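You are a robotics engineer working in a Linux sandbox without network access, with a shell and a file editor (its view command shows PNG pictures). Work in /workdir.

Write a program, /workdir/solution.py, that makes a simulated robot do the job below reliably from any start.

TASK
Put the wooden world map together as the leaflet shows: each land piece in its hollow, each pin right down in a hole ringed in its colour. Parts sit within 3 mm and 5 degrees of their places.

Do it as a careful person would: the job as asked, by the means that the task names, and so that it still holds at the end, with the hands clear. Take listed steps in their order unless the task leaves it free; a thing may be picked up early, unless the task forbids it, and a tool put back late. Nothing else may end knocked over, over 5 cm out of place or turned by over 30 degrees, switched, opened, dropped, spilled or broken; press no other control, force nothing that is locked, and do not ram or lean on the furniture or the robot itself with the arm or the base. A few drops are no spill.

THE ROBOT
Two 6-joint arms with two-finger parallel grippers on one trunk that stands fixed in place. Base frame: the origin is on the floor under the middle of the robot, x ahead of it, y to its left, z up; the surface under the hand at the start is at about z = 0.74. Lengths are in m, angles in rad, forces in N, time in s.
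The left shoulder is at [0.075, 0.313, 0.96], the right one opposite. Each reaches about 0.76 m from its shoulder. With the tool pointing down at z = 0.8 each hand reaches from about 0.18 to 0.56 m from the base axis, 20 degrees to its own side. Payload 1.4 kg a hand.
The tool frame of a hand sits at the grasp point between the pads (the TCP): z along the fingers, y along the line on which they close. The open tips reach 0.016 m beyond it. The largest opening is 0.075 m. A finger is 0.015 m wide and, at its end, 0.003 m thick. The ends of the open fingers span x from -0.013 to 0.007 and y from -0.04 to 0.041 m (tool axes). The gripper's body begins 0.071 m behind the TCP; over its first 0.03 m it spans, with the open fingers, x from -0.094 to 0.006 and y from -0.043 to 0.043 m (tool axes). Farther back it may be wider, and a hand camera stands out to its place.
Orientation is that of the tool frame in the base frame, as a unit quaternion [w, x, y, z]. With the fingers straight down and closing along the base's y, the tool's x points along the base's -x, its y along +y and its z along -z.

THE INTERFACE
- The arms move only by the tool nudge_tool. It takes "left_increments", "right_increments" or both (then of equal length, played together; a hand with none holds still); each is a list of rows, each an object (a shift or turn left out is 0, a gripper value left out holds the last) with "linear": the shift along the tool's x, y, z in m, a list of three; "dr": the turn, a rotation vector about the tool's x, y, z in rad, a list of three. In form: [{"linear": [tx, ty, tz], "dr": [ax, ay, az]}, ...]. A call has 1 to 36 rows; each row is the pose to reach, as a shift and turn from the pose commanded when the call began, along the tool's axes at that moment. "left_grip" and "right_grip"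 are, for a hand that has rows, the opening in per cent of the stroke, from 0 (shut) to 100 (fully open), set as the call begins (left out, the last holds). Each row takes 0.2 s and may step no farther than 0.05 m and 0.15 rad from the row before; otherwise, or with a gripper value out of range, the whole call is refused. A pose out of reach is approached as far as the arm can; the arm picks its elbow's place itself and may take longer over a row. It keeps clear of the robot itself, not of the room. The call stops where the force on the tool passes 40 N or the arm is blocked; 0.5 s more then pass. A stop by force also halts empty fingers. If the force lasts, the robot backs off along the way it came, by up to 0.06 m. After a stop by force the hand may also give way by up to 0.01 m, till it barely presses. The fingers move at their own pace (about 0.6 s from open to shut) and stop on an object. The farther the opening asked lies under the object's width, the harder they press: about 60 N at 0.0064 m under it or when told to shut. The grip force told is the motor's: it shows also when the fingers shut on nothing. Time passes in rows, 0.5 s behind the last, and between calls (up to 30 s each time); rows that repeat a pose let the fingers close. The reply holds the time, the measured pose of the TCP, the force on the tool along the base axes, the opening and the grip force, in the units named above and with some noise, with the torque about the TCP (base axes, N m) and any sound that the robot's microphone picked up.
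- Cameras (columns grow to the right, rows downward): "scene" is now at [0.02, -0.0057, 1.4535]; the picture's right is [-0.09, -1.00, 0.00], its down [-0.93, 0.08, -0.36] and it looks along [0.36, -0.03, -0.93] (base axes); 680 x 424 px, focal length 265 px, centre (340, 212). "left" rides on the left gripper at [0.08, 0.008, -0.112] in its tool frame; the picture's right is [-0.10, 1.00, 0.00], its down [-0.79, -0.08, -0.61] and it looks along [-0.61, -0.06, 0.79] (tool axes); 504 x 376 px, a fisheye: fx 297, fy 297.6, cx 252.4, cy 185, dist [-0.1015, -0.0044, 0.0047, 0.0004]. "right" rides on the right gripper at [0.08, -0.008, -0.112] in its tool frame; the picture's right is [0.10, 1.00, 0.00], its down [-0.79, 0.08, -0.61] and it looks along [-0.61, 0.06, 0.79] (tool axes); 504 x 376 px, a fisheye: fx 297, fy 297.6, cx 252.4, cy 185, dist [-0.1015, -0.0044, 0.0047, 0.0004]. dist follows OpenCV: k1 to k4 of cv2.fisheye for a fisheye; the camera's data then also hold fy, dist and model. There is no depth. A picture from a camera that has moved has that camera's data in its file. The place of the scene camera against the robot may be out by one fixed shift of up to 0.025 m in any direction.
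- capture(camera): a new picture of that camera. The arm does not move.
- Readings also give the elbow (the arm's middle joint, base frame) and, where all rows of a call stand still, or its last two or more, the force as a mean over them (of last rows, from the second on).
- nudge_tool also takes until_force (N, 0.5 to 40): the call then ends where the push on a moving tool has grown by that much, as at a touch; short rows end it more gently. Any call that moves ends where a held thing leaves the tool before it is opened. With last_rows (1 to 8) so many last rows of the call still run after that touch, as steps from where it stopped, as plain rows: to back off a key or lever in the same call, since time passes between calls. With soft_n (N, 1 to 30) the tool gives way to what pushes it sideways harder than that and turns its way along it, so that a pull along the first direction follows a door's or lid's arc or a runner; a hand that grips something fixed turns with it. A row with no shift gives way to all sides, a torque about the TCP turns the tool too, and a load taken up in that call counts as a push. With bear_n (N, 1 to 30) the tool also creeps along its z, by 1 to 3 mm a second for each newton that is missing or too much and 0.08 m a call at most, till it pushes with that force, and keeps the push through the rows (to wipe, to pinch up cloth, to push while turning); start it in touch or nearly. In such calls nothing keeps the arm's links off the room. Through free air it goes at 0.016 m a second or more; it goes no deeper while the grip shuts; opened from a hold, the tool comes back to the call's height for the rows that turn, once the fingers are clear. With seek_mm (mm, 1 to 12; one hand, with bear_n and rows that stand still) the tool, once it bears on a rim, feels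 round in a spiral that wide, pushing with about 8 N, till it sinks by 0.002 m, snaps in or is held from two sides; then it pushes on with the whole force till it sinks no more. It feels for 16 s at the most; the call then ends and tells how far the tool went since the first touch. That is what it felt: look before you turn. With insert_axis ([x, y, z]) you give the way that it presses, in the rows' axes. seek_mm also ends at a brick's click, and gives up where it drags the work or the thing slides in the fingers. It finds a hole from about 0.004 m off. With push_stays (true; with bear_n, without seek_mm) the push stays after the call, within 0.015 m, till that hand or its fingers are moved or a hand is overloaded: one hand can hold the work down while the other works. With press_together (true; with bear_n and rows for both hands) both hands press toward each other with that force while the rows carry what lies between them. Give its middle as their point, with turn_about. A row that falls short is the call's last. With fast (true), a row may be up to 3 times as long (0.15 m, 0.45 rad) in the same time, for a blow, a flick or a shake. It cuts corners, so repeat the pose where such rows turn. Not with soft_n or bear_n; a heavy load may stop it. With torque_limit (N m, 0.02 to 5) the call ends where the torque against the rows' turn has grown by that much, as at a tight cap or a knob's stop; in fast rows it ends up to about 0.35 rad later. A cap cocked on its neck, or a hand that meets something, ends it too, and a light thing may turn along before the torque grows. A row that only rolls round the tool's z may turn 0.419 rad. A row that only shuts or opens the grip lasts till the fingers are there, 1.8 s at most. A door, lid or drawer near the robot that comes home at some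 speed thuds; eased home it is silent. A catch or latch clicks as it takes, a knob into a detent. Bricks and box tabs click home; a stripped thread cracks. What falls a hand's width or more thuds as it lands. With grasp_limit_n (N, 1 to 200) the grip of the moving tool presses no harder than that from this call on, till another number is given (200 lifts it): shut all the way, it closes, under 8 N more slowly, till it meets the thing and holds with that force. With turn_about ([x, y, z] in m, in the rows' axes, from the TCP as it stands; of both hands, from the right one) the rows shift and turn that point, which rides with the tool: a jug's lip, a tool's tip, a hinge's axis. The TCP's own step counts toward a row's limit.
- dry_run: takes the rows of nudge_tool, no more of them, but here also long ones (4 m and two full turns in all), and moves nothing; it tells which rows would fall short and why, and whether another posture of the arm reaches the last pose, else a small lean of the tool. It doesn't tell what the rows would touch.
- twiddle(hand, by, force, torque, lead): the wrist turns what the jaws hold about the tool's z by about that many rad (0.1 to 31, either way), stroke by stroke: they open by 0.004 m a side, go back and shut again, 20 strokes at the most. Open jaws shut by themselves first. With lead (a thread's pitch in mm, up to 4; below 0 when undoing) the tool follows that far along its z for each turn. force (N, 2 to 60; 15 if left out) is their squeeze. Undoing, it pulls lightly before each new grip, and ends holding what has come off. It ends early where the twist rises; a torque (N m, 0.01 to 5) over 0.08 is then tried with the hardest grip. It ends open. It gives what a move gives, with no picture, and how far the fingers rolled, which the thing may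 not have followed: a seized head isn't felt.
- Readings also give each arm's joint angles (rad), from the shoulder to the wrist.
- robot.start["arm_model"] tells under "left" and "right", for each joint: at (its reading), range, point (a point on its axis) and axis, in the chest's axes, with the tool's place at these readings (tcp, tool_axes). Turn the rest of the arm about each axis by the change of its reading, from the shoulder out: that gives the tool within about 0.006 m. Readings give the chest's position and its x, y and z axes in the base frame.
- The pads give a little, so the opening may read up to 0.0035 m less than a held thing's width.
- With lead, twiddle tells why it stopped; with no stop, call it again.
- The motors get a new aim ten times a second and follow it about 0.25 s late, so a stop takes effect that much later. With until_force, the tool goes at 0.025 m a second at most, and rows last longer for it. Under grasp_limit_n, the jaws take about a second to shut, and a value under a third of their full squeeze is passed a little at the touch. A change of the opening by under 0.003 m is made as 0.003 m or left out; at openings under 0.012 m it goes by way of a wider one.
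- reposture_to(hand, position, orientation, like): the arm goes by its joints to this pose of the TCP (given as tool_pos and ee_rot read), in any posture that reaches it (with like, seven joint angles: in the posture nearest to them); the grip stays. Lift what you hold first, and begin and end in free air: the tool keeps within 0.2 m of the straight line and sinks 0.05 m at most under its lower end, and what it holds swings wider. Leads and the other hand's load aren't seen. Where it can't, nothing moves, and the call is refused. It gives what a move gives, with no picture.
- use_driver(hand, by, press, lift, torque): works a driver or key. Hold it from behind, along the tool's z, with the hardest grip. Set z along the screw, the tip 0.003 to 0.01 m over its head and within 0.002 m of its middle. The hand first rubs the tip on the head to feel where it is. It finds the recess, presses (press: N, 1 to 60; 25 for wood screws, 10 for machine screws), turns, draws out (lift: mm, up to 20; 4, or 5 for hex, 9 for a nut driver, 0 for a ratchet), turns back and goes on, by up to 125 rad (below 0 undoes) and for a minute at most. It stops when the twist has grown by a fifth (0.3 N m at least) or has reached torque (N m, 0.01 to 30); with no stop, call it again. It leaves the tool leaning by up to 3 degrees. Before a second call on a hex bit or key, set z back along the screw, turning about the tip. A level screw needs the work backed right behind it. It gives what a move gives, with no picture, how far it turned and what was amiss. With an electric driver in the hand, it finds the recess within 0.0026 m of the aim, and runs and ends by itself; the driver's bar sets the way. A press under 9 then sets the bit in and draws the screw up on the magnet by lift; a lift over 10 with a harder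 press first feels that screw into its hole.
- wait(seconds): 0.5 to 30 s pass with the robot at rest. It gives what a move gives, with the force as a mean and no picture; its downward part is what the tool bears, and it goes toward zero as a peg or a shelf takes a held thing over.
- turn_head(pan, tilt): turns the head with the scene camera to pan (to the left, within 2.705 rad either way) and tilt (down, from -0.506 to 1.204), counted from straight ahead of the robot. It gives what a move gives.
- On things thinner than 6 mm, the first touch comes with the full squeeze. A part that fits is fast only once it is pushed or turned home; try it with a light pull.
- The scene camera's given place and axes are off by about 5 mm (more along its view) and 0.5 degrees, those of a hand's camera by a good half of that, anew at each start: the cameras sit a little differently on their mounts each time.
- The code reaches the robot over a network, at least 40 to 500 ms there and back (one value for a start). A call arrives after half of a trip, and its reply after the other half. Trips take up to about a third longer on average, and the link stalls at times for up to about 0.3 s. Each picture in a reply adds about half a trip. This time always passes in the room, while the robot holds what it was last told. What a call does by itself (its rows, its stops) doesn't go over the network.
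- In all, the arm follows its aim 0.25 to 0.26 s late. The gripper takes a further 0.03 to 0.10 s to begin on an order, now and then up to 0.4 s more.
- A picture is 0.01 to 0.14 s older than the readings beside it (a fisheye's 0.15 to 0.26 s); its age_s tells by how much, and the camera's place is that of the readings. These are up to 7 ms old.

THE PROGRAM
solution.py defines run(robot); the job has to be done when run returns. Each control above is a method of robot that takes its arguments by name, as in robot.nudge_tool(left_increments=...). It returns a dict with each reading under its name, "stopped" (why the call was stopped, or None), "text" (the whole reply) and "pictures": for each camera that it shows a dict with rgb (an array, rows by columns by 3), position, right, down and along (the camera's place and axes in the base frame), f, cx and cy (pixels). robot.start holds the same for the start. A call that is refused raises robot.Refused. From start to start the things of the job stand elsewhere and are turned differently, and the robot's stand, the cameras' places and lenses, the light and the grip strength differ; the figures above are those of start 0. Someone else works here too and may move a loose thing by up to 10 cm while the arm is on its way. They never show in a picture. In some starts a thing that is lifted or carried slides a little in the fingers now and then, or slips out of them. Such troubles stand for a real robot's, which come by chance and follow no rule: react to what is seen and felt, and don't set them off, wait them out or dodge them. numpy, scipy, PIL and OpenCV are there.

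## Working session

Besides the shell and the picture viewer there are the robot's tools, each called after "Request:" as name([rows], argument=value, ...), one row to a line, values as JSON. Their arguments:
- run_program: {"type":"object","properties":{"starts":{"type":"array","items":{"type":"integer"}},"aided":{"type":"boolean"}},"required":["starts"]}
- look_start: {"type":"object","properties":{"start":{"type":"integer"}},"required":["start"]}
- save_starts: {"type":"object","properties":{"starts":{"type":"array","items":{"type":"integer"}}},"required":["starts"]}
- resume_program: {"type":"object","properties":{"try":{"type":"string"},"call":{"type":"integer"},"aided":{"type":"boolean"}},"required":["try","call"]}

Start 0 reads:
time_s: 0.0
left_tool_pos: [0.2333, 0.4921, 0.9973]
left_ee_rot: [-0.001, -0.001, 1.0, 0.006]
left_ft_force: [0.1, 0.2, 0.2]
left_moment: [0.0, 0.01, -0.01]
left_width: 0.0751
left_grasp_force: 0.1
left_joint angles: [-0.719, 0.061, 0.0, 1.693, 1.379, 1.581, -0.717]
left_elbow: [0.0869, 0.3239, 1.223]
right_tool_pos: [0.2656, -0.0679, 0.9928]
right_ee_rot: [0.004, -0.001, 1.0, 0.002]
right_ft_force: [0.0, 0.4, 0.2]
right_moment: [-0.01, 0.0, -0.01]
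right_width: 0.0751
right_grasp_force: 0.0
right_joint angles: [0.749, 0.258, 0.0, 1.48, 1.395, 1.571, 0.747]
right_elbow: [0.1239, -0.2401, 1.2151]
chest position: [0.0002, -0.0, 0.9599]
chest axes: [[1.0, -0.0005, 0.0], [0.0005, 1.0, 0.0], [0.0, 0.0, 1.0]]
head pan, tilt: [-0.087, 1.201]
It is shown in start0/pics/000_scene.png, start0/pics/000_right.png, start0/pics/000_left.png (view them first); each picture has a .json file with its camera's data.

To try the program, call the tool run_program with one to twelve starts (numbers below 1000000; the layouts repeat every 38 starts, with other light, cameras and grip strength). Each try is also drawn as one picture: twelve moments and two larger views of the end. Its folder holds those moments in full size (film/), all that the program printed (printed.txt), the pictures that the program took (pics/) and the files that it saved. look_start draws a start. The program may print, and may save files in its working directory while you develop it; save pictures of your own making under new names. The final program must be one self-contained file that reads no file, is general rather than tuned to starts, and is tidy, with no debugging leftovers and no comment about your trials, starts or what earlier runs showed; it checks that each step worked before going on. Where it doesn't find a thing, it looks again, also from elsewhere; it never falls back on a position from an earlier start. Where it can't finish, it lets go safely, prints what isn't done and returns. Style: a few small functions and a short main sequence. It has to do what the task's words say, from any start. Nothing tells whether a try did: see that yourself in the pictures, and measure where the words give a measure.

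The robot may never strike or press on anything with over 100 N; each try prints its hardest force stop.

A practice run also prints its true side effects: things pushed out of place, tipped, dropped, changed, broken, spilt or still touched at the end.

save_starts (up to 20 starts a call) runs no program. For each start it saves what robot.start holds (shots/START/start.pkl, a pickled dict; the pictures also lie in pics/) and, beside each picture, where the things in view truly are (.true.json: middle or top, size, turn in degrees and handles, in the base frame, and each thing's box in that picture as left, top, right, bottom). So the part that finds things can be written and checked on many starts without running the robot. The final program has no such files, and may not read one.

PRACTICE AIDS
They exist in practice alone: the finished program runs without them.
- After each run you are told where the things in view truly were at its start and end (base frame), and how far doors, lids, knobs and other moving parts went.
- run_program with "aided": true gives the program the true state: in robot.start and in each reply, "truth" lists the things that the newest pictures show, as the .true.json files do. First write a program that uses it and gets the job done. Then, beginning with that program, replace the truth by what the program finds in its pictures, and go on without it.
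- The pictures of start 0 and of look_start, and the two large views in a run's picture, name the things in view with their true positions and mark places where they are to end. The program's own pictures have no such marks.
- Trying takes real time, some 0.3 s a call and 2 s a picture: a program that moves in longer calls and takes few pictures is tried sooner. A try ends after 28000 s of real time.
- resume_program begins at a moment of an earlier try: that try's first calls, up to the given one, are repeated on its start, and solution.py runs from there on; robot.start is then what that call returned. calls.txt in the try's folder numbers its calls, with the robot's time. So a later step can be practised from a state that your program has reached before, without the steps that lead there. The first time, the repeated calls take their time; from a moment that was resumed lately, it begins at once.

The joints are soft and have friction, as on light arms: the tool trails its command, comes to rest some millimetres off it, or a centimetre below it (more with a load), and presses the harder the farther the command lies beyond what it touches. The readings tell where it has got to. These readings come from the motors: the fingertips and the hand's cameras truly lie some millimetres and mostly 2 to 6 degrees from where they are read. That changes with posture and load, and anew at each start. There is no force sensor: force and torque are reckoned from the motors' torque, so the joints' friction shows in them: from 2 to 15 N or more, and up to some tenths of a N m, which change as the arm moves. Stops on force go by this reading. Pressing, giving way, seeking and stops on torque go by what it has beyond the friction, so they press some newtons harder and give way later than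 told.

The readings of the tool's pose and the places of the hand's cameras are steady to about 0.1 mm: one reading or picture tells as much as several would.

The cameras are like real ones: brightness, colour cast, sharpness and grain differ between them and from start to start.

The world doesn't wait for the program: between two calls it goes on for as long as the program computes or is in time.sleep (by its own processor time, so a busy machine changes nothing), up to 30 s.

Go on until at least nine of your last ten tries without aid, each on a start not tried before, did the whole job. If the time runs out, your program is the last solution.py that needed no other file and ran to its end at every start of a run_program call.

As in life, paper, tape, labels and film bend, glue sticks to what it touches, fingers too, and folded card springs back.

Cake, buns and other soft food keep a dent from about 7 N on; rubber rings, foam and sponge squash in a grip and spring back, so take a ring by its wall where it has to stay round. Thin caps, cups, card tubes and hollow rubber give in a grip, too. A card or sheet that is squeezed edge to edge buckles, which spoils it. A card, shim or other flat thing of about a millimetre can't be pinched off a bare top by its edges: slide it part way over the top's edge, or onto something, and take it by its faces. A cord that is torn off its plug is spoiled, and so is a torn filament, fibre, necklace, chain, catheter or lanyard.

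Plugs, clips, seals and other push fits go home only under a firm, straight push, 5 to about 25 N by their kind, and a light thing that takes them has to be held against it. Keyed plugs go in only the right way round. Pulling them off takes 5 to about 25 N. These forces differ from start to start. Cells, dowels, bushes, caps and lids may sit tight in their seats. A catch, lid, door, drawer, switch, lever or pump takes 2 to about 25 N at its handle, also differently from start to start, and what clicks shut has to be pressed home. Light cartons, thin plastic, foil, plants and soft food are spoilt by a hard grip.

```bash
cd /workdir; ls -laR . | head -60; for f in start0/pics/*.json; do echo $f; cat $f; echo; done; nproc; free -g; python3 -c "import cv2, scipy, numpy; print(cv2.__version__, scipy.__version__, numpy.__version__)"; python3 --version
```

```text
.:
total 16
drwxr-xr-x  4 agent agent 4096 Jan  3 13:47 .
drwxr-xr-x 22 root  root  4096 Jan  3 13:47 ..
drwxr-xr-x  2 agent agent 4096 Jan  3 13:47 pics
drwxr-xr-x  3 agent agent 4096 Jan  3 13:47 start0

./pics:
total 8
drwxr-xr-x 2 agent agent 4096 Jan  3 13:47 .
drwxr-xr-x 4 agent agent 4096 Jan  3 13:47 ..

./start0:
total 12
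drwxr-xr-x 3 agent agent 4096 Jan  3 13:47 .
drwxr-xr-x 4 agent agent 4096 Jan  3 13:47 ..
drwxr-xr-x 2 agent agent 4096 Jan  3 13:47 pics

./start0/pics:
total 884
drwxr-xr-x 2 agent agent   4096 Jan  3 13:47 .
drwxr-xr-x 3 agent agent   4096 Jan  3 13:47 ..
-rw-r--r-- 1 agent agent    275 Jan  1  1970 000_left.json
-rw-r--r-- 1 agent agent 250833 Jan  1  1970 000_left.png
-rw-r--r-- 1 agent agent    270 Jan  1  1970 000_right.json
-rw-r--r-- 1 agent agent 257248 Jan  1  1970 000_right.png
-rw-r--r-- 1 agent agent    196 Jan  1  1970 000_scene.json
-rw-r--r-- 1 agent agent 369851 Jan  1  1970 000_scene.png
start0/pics/000_left.json
{"position": [0.1517, 0.498, 1.1094], "right": [0.0949, 0.9954, 0.0116], "down": [0.7879, -0.0822, 0.6103], "along": [0.6084, -0.0487, -0.7921], "f": 297.0, "cx": 252.4, "cy": 185.0, "fy": 297.6, "dist": [-0.1015, -0.0044, 0.0047, 0.0004], "model": "fisheye", "age_s": 0.217}
start0/pics/000_right.json
{"position": [0.1839, -0.077, 1.1028], "right": [-0.1, 0.995, 0.0036], "down": [0.7825, 0.0764, 0.6179], "along": [0.6146, 0.0646, -0.7862], "f": 297.0, "cx": 252.4, "cy": 185.0, "fy": 297.6, "dist": [-0.1015, -0.0044, 0.0047, 0.0004], "model": "fisheye", "age_s": 0.19}
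start0/pics/000_scene.json
{"position": [0.02, -0.0057, 1.4535], "right": [-0.0875, -0.9962, 0.0], "down": [-0.9285, 0.0816, -0.3624], "along": [0.361, -0.0317, -0.932], "f": 264.8, "cx": 340.0, "cy": 212.0, "age_s": 0.043}
2
               total        used        free      shared  buff/cache   available
Mem:               3           0           3           0           0           3
Swap:              0           0           0
4.12.0 1.16.1 2.3.5
Python 3.13.15
```

View /workdir/start0/pics/000_scene.png

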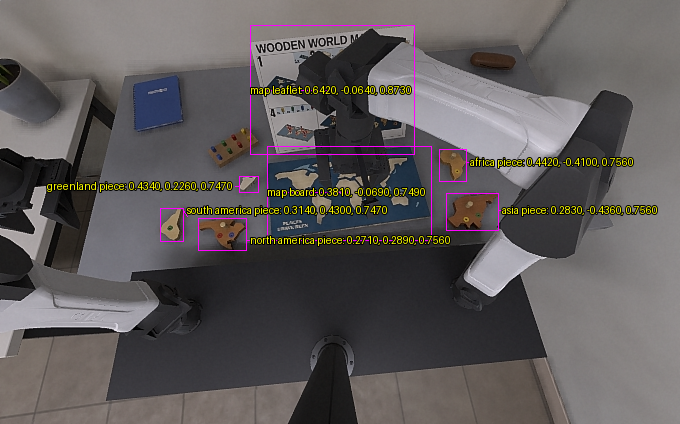

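View /workdir/start0/pics/000_right.png

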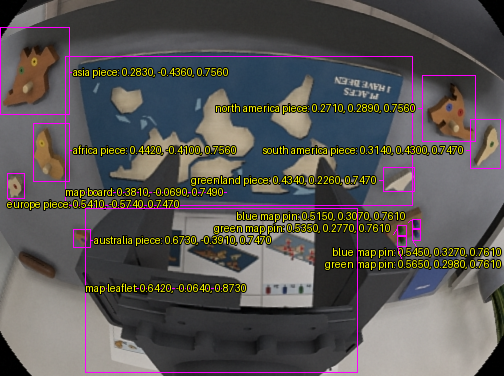

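View /workdir/start0/pics/000_left.png

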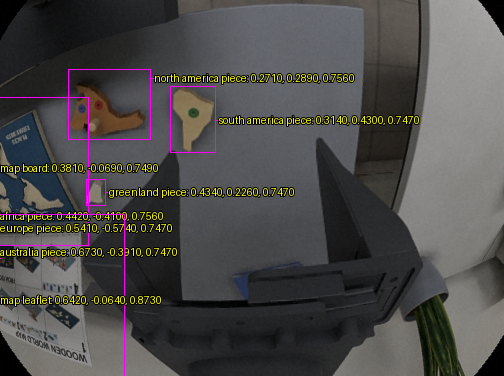

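Request:
save_starts(starts=[0,1,2,3,4,5,6,7,8,9,10,11,12,13,14,15,16,17,18,19])

```text
shots/0: start.pkl, pics/000_scene.true.json, pics/000_right.true.json, pics/000_left.true.json
shots/1: start.pkl, pics/000_scene.true.json, pics/000_right.true.json, pics/000_left.true.json
shots/2: start.pkl, pics/000_scene.true.json, pics/000_right.true.json, pics/000_left.true.json
shots/3: start.pkl, pics/000_scene.true.json, pics/000_right.true.json, pics/000_left.true.json
shots/4: start.pkl, pics/000_scene.true.json, pics/000_right.true.json, pics/000_left.true.json
shots/5: start.pkl, pics/000_scene.true.json, pics/000_right.true.json, pics/000_left.true.json
shots/6: start.pkl, pics/000_scene.true.json, pics/000_right.true.json, pics/000_left.true.json
shots/7: start.pkl, pics/000_scene.true.json, pics/000_right.true.json, pics/000_left.true.json
shots/8: start.pkl, pics/000_scene.true.json, pics/000_right.true.json, pics/000_left.true.json
shots/9: start.pkl, pics/000_scene.true.json, pics/000_right.true.json, pics/000_left.true.json
shots/10: start.pkl, pics/000_scene.true.json, pics/000_right.true.json, pics/000_left.true.json
shots/11: start.pkl, pics/000_scene.true.json, pics/000_right.true.json, pics/000_left.true.json
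shots/12: start.pkl, pics/000_scene.true.json, pics/000_right.true.json, pics/000_left.true.json
shots/13: start.pkl, pics/000_scene.true.json, pics/000_right.true.json, pics/000_left.true.json
shots/14: start.pkl, pics/000_scene.true.json, pics/000_right.true.json, pics/000_left.true.json
shots/15: start.pkl, pics/000_scene.true.json, pics/000_right.true.json, pics/000_left.true.json
shots/16: start.pkl, pics/000_scene.true.json, pics/000_right.true.json, pics/000_left.true.json
shots/17: start.pkl, pics/000_scene.true.json, pics/000_right.true.json, pics/000_left.true.json
shots/18: start.pkl, pics/000_scene.true.json, pics/000_right.true.json, pics/000_left.true.json
shots/19: start.pkl, pics/000_scene.true.json, pics/000_right.true.json, pics/000_left.true.json
```

Request:
look_start(start=1)

```text
time_s: 0.0
left_tool_pos: [0.2565, 0.472, 0.9596]
left_ee_rot: [-0.003, 0.0, 1.0, 0.003]
left_ft_force: [-0.5, -0.3, -0.1]
left_moment: [0.0, -0.03, -0.02]
left_width: 0.075
left_grasp_force: 0.1
left_joint angles: [-0.616, 0.093, 0.0, 1.81, 1.239, 1.58, -0.616]
left_elbow: [0.0961, 0.3262, 1.2229]
right_tool_pos: [0.3204, -0.0913, 0.9603]
right_ee_rot: [-0.002, 0.0, 1.0, 0.001]
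right_ft_force: [-0.4, -0.2, -0.7]
right_moment: [0.02, -0.04, -0.01]
right_width: 0.075
right_grasp_force: 0.0
right_joint angles: [0.599, 0.377, 0.0, 1.454, 1.312, 1.567, 0.599]
right_elbow: [0.157, -0.234, 1.2049]
chest position: [0.0002, -0.0001, 0.9598]
chest axes: [[1.0, 0.0, 0.0], [0.0, 1.0, 0.0], [0.0, 0.0, 1.0]]
head pan, tilt: [-0.271, 1.04]
pictures: runs/002_start1/pics/000_scene.png, runs/002_start1/pics/000_right.png, runs/002_start1/pics/000_left.png
```

```bash
cd /workdir; ls -R shots/0 runs; python3 -c "
import json,pickle
for c in ['scene','left','right']:
    d=json.load(open(f'shots/0/pics/000_{c}.true.json'))
    print(c)
    for t in (d if isinstance(d,list) else d.items()): print(t)
s=pickle.load(open('shots/0/start.pkl','rb'))
for k,v in s.items():
    if k!='pictures': print(k,':',v)
print({k:{a:(b if a!='rgb' else b.shape) for a,b in v.items()} for k,v in s['pictures'].items()})
"
```

```text
runs:
002_start1

runs/002_start1:
pics

runs/002_start1/pics:
000_left.json
000_left.png
000_right.json
000_right.png
000_scene.json
000_scene.png

shots/0:
pics
start.pkl

shots/0/pics:
000_left.json
000_left.png
000_left.true.json
000_right.json
000_right.png
000_right.true.json
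000_scene.json
000_scene.png
000_scene.true.json
scene
('time_s', 0.0)
('things', [{'name': 'map board', 'centre': [0.381, -0.069, 0.749], 'size': [0.45, 0.24, 0.019], 'yaw': -86.0, 'tilt': 0, 'foot_top_z': [0.74, 0.759], 'box': [267, 146, 431, 240]}, {'name': 'north america piece', 'centre': [0.271, 0.289, 0.756], 'size': [0.131, 0.09, 0.032], 'yaw': -88.0, 'tilt': 0, 'foot_top_z': [0.74, 0.772], 'box': [198, 218, 246, 250]}, {'name': 'south america piece', 'centre': [0.314, 0.43, 0.747], 'size': [0.055, 0.096, 0.014], 'yaw': 88.0, 'tilt': 0, 'foot_top_z': [0.74, 0.754], 'box': [160, 208, 183, 241]}, {'name': 'greenland piece', 'centre': [0.434, 0.226, 0.747], 'size': [0.06, 0.033, 0.014], 'yaw': 136.0, 'tilt': 0, 'foot_top_z': [0.74, 0.754], 'box': [239, 176, 258, 192]}, {'name': 'africa piece', 'centre': [0.442, -0.41, 0.756], 'size': [0.081, 0.105, 0.032], 'yaw': -102.0, 'tilt': 0, 'foot_top_z': [0.74, 0.772], 'box': [439, 149, 466, 181]}, {'name': 'europe piece', 'centre': [0.541, -0.574, 0.747], 'size': [0.082, 0.05, 0.014], 'yaw': 114.0, 'tilt': 0, 'foot_top_z': [0.74, 0.754]}, {'name': 'asia piece', 'centre': [0.283, -0.436, 0.756], 'size': [0.172, 0.105, 0.032], 'yaw': -84.0, 'tilt': 0, 'foot_top_z': [0.74, 0.772], 'box': [446, 193, 498, 230]}, {'name': 'australia piece', 'centre': [0.673, -0.391, 0.747], 'size': [0.05, 0.042, 0.014], 'yaw': 46.0, 'tilt': 0, 'foot_top_z': [0.74, 0.754]}, {'name': 'blue map pin', 'centre': [0.515, 0.307, 0.761], 'size': [0.012, 0.012, 0.03], 'yaw': -56.0, 'tilt': 0, 'foot_top_z': [0.746, 0.776]}, {'name': 'green map pin', 'centre': [0.535, 0.277, 0.761], 'size': [0.012, 0.012, 0.03], 'yaw': -56.0, 'tilt': 0, 'foot_top_z': [0.746, 0.776]}, {'name': 'blue map pin', 'centre': [0.545, 0.327, 0.761], 'size': [0.012, 0.012, 0.03], 'yaw':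 -56.0, 'tilt': 0, 'foot_top_z': [0.746, 0.776]}, {'name': 'green map pin', 'centre': [0.565, 0.298, 0.761], 'size': [0.012, 0.012, 0.03], 'yaw': -56.0, 'tilt': 0, 'foot_top_z': [0.746, 0.776]}, {'name': 'map leaflet', 'centre': [0.642, -0.064, 0.873], 'size': [0.42, 0.193, 0.265], 'yaw': -85.0, 'tilt': 0, 'foot_top_z': [0.74, 1.005], 'box': [250, 25, 414, 154]}])
left
('time_s', 0.0)
('things', [{'name': 'map board', 'centre': [0.381, -0.069, 0.749], 'size': [0.45, 0.24, 0.019], 'yaw': -86.0, 'tilt': 0, 'foot_top_z': [0.74, 0.759], 'box': [-40, 97, 88, 245]}, {'name': 'north america piece', 'centre': [0.271, 0.289, 0.756], 'size': [0.131, 0.09, 0.032], 'yaw': -88.0, 'tilt': 0, 'foot_top_z': [0.74, 0.772], 'box': [68, 69, 150, 139]}, {'name': 'south america piece', 'centre': [0.314, 0.43, 0.747], 'size': [0.055, 0.096, 0.014], 'yaw': 88.0, 'tilt': 0, 'foot_top_z': [0.74, 0.754], 'box': [170, 86, 215, 152]}, {'name': 'greenland piece', 'centre': [0.434, 0.226, 0.747], 'size': [0.06, 0.033, 0.014], 'yaw': 136.0, 'tilt': 0, 'foot_top_z': [0.74, 0.754], 'box': [86, 179, 105, 205]}, {'name': 'africa piece', 'centre': [0.442, -0.41, 0.756], 'size': [0.081, 0.105, 0.032], 'yaw': -102.0, 'tilt': 0, 'foot_top_z': [0.74, 0.772], 'box': [-42, 191, -26, 221]}, {'name': 'europe piece', 'centre': [0.541, -0.574, 0.747], 'size': [0.082, 0.05, 0.014], 'yaw': 114.0, 'tilt': 0, 'foot_top_z': [0.74, 0.754], 'box': [-40, 218, -33, 235]}, {'name': 'asia piece', 'centre': [0.283, -0.436, 0.756], 'size': [0.172, 0.105, 0.032], 'yaw': -84.0, 'tilt': 0, 'foot_top_z': [0.74, 0.772]}, {'name': 'australia piece', 'centre': [0.673, -0.391, 0.747], 'size': [0.05, 0.042, 0.014], 'yaw': 46.0, 'tilt': 0, 'foot_top_z': [0.74, 0.754], 'box': [-9, 250, -5, 257]}, {'name': 'blue map pin', 'centre': [0.515,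 0.307, 0.761], 'size': [0.012, 0.012, 0.03], 'yaw': -56.0, 'tilt': 0, 'foot_top_z': [0.746, 0.776]}, {'name': 'green map pin', 'centre': [0.535, 0.277, 0.761], 'size': [0.012, 0.012, 0.03], 'yaw': -56.0, 'tilt': 0, 'foot_top_z': [0.746, 0.776]}, {'name': 'blue map pin', 'centre': [0.545, 0.327, 0.761], 'size': [0.012, 0.012, 0.03], 'yaw': -56.0, 'tilt': 0, 'foot_top_z': [0.746, 0.776]}, {'name': 'green map pin', 'centre': [0.565, 0.298, 0.761], 'size': [0.012, 0.012, 0.03], 'yaw': -56.0, 'tilt': 0, 'foot_top_z': [0.746, 0.776]}, {'name': 'map leaflet', 'centre': [0.642, -0.064, 0.873], 'size': [0.42, 0.193, 0.265], 'yaw': -85.0, 'tilt': 0, 'foot_top_z': [0.74, 1.005], 'box': [-25, 214, 124, 388]}])
right
('time_s', 0.0)
('things', [{'name': 'map board', 'centre': [0.381, -0.069, 0.749], 'size': [0.45, 0.24, 0.019], 'yaw': -86.0, 'tilt': 0, 'foot_top_z': [0.74, 0.759], 'box': [65, 56, 412, 205]}, {'name': 'north america piece', 'centre': [0.271, 0.289, 0.756], 'size': [0.131, 0.09, 0.032], 'yaw': -88.0, 'tilt': 0, 'foot_top_z': [0.74, 0.772], 'box': [422, 75, 475, 141]}, {'name': 'south america piece', 'centre': [0.314, 0.43, 0.747], 'size': [0.055, 0.096, 0.014], 'yaw': 88.0, 'tilt': 0, 'foot_top_z': [0.74, 0.754], 'box': [470, 119, 500, 168]}, {'name': 'greenland piece', 'centre': [0.434, 0.226, 0.747], 'size': [0.06, 0.033, 0.014], 'yaw': 136.0, 'tilt': 0, 'foot_top_z': [0.74, 0.754], 'box': [383, 167, 414, 191]}, {'name': 'africa piece', 'centre': [0.442, -0.41, 0.756], 'size': [0.081, 0.105, 0.032], 'yaw': -102.0, 'tilt': 0, 'foot_top_z': [0.74, 0.772], 'box': [33, 123, 69, 181]}, {'name': 'europe piece', 'centre': [0.541, -0.574, 0.747], 'size': [0.082, 0.05, 0.014], 'yaw': 114.0, 'tilt': 0, 'foot_top_z': [0.74, 0.754], 'box': [7, 173, 24, 198]}, {'name': 'asia piece',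 'centre': [0.283, -0.436, 0.756], 'size': [0.172, 0.105, 0.032], 'yaw': -84.0, 'tilt': 0, 'foot_top_z': [0.74, 0.772], 'box': [0, 27, 69, 114]}, {'name': 'australia piece', 'centre': [0.673, -0.391, 0.747], 'size': [0.05, 0.042, 0.014], 'yaw': 46.0, 'tilt': 0, 'foot_top_z': [0.74, 0.754], 'box': [73, 229, 90, 247]}, {'name': 'blue map pin', 'centre': [0.515, 0.307, 0.761], 'size': [0.012, 0.012, 0.03], 'yaw': -56.0, 'tilt': 0, 'foot_top_z': [0.746, 0.776], 'box': [412, 219, 420, 229]}, {'name': 'green map pin', 'centre': [0.535, 0.277, 0.761], 'size': [0.012, 0.012, 0.03], 'yaw': -56.0, 'tilt': 0, 'foot_top_z': [0.746, 0.776], 'box': [397, 225, 406, 236]}, {'name': 'blue map pin', 'centre': [0.545, 0.327, 0.761], 'size': [0.012, 0.012, 0.03], 'yaw': -56.0, 'tilt': 0, 'foot_top_z': [0.746, 0.776], 'box': [412, 228, 420, 240]}, {'name': 'green map pin', 'centre': [0.565, 0.298, 0.761], 'size': [0.012, 0.012, 0.03], 'yaw': -56.0, 'tilt': 0, 'foot_top_z': [0.746, 0.776], 'box': [397, 235, 406, 246]}, {'name': 'map leaflet', 'centre': [0.642, -0.064, 0.873], 'size': [0.42, 0.193, 0.265], 'yaw': -85.0, 'tilt': 0, 'foot_top_z': [0.74, 1.005], 'box': [85, 208, 357, 372]}])
stopped : None
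text : time_s: 0.0
left_tool_pos: [0.2333, 0.4921, 0.9973]
left_ee_rot: [-0.001, -0.001, 1.0, 0.006]
left_ft_force: [0.1, 0.2, 0.2]
left_moment: [0.0, 0.01, -0.01]
left_width: 0.0751
left_grasp_force: 0.1
left_joint angles: [-0.719, 0.061, 0.0, 1.693, 1.379, 1.581, -0.717]
left_elbow: [0.0869, 0.3239, 1.223]
right_tool_pos: [0.2656, -0.0679, 0.9928]
right_ee_rot: [0.004, -0.001, 1.0, 0.002]
right_ft_force: [0.0, 0.4, 0.2]
right_moment: [-0.01, 0.0, -0.01]
right_width: 0.0751
right_grasp_force: 0.0
right_joint angles: [0.749, 0.258, 0.0, 1.48, 1.395, 1.571, 0.747]
right_elbow: [0.1239, -0.2401, 1.2151]
chest position: [0.0002, -0.0, 0.9599]
chest axes: [[1.0, -0.0005, 0.0], [0.0005, 1.0, 0.0], [0.0, 0.0, 1.0]]
head pan, tilt: [-0.087, 1.201]
time_s : 0.0
left_tool_pos : [0.2333, 0.4921, 0.9973]
left_ee_rot : [-0.001, -0.001, 1.0, 0.006]
left_ft_force : [0.1, 0.2, 0.2]
left_moment : [0.0, 0.01, -0.01]
left_width : 0.0751
left_grasp_force : 0.1
left_joint angles : [-0.719, 0.061, 0.0, 1.693, 1.379, 1.581, -0.717]
left_elbow : [0.0869, 0.3239, 1.223]
right_tool_pos : [0.2656, -0.0679, 0.9928]
right_ee_rot : [0.004, -0.001, 1.0, 0.002]
right_ft_force : [0.0, 0.4, 0.2]
right_moment : [-0.01, 0.0, -0.01]
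right_width : 0.0751
right_grasp_force : 0.0
right_joint angles : [0.749, 0.258, 0.0, 1.48, 1.395, 1.571, 0.747]
right_elbow : [0.1239, -0.2401, 1.2151]
chest position : [0.0002, -0.0, 0.9599]
chest axes : [[1.0, -0.0005, 0.0], [0.0005, 1.0, 0.0], [0.0, 0.0, 1.0]]
head pan, tilt : [-0.087, 1.201]
arm_model : {'left': {'at': [-0.7189, 0.06178, 0.0, 1.69367, 1.37933, 1.58144, -0.71646], 'range': [[-2.58309, 3.01942], [-1.53589, 2.05949], [0.0, 0.0], [0.03491, 3.05433], [-1.53589, 1.53589], [0.03491, 3.10669], [-2.05949, 2.05949]], 'point': [[0.06, 0.3, -0.0409], [0.0751, 0.3132, 0.0], [0.0751, 0.3132, 0.0], [0.0873, 0.3239, 0.2635], [0.2769, 0.4897, 0.2775], [0.307, 0.5161, 0.2038], [0.2772, 0.4905, 0.1682]], 'axis': [[0.0, 0.0, -1.0], [-0.6585, 0.7526, 0.0], [0.0, 0.0, 0.0], [-0.6585, 0.7526, 0.0], [-0.6585, 0.7526, 0.0], [0.7526, 0.6585, 0.0069], [0.0018, -0.0125, 0.9999]], 'slides': [False, False, False, False, False, False, False], 'tcp': [0.2329, 0.4921, 0.0373], 'tool_axes': [[-1.0, -0.0024, 0.0018], [-0.0023, 0.9999, 0.0125], [-0.0018, 0.0125, -0.9999]]}, 'right': {'at': [0.74944, 0.25866, 0.0, 1.48039, 1.39452, 1.57132, 0.74752], 'range': [[-2.58309, 3.01942], [-1.53589, 2.05949], [0.0, 0.0], [0.03491, 3.05433], [-1.53589, 1.53589], [0.03491, 3.10669], [-2.05949, 2.05949]], 'point': [[0.06, -0.3, -0.0409], [0.0746, -0.2864, 0.0], [0.0746, -0.2864, 0.0], [0.1241, -0.2404, 0.2552], [0.3083, -0.069, 0.2734], [0.3376, -0.0417, 0.1997], [0.3089, -0.0684, 0.1641]], 'axis': [[0.0, 0.0, 1.0], [-0.6812, 0.7321, 0.0], [0.0, 0.0, 0.0], [-0.6812, 0.7321, 0.0], [-0.6812, 0.7321, 0.0], [-0.7321, -0.6812, -0.0081], [0.0063, 0.0052, -1.0]], 'slides': [False, False, False, False, False, False, False], 'tcp': [0.2658, -0.0678, 0.0328], 'tool_axes': [[-1.0, -0.0019, -0.0063], [-0.0019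, 1.0, 0.0052], [0.0063, 0.0052, -1.0]]}}
{'scene': {'position': array([ 0.02  , -0.0057,  1.4535]), 'right': array([-0.0875, -0.9962,  0.    ]), 'down': array([-0.9285,  0.0816, -0.3624]), 'along': array([ 0.361 , -0.0317, -0.932 ]), 'f': 264.8, 'cx': 340.0, 'cy': 212.0, 'age_s': 0.043, 'rgb': (424, 680, 3)}, 'right': {'position': array([ 0.1839, -0.077 ,  1.1028]), 'right': array([-0.1   ,  0.995 ,  0.0036]), 'down': array([0.7825, 0.0764, 0.6179]), 'along': array([ 0.6146,  0.0646, -0.7862]), 'f': 297.0, 'cx': 252.4, 'cy': 185.0, 'fy': 297.6, 'dist': array([-0.1015, -0.0044,  0.0047,  0.0004]), 'model': 'fisheye', 'age_s': 0.19, 'rgb': (376, 504, 3)}, 'left': {'position': array([0.1517, 0.498 , 1.1094]), 'right': array([0.0949, 0.9954, 0.0116]), 'down': array([ 0.7879, -0.0822,  0.6103]), 'along': array([ 0.6084, -0.0487, -0.7921]), 'f': 297.0, 'cx': 252.4, 'cy': 185.0, 'fy': 297.6, 'dist': array([-0.1015, -0.0044,  0.0047,  0.0004]), 'model': 'fisheye', 'age_s': 0.217, 'rgb': (376, 504, 3)}}
```

View /workdir/runs/002_start1/pics/000_scene.png

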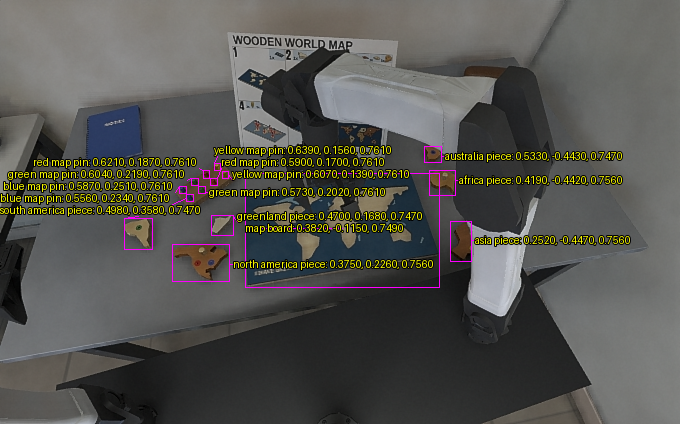

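Request:
save_starts(starts=[20,21,22,23,24,25,26,27,28,29,30,31,32,33,34,35,36,37])

```text
shots/20: start.pkl, pics/000_scene.true.json, pics/000_right.true.json, pics/000_left.true.json
shots/21: start.pkl, pics/000_scene.true.json, pics/000_right.true.json, pics/000_left.true.json
shots/22: start.pkl, pics/000_scene.true.json, pics/000_right.true.json, pics/000_left.true.json
shots/23: start.pkl, pics/000_scene.true.json, pics/000_right.true.json, pics/000_left.true.json
shots/24: start.pkl, pics/000_scene.true.json, pics/000_right.true.json, pics/000_left.true.json
shots/25: start.pkl, pics/000_scene.true.json, pics/000_right.true.json, pics/000_left.true.json
shots/26: start.pkl, pics/000_scene.true.json, pics/000_right.true.json, pics/000_left.true.json
shots/27: start.pkl, pics/000_scene.true.json, pics/000_right.true.json, pics/000_left.true.json
shots/28: start.pkl, pics/000_scene.true.json, pics/000_right.true.json, pics/000_left.true.json
shots/29: start.pkl, pics/000_scene.true.json, pics/000_right.true.json, pics/000_left.true.json
shots/30: start.pkl, pics/000_scene.true.json, pics/000_right.true.json, pics/000_left.true.json
shots/31: start.pkl, pics/000_scene.true.json, pics/000_right.true.json, pics/000_left.true.json
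shots/32: start.pkl, pics/000_scene.true.json, pics/000_right.true.json, pics/000_left.true.json
shots/33: start.pkl, pics/000_scene.true.json, pics/000_right.true.json, pics/000_left.true.json
shots/34: start.pkl, pics/000_scene.true.json, pics/000_right.true.json, pics/000_left.true.json
shots/35: start.pkl, pics/000_scene.true.json, pics/000_right.true.json, pics/000_left.true.json
shots/36: start.pkl, pics/000_scene.true.json, pics/000_right.true.json, pics/000_left.true.json
shots/37: start.pkl, pics/000_scene.true.json, pics/000_right.true.json, pics/000_left.true.json
```

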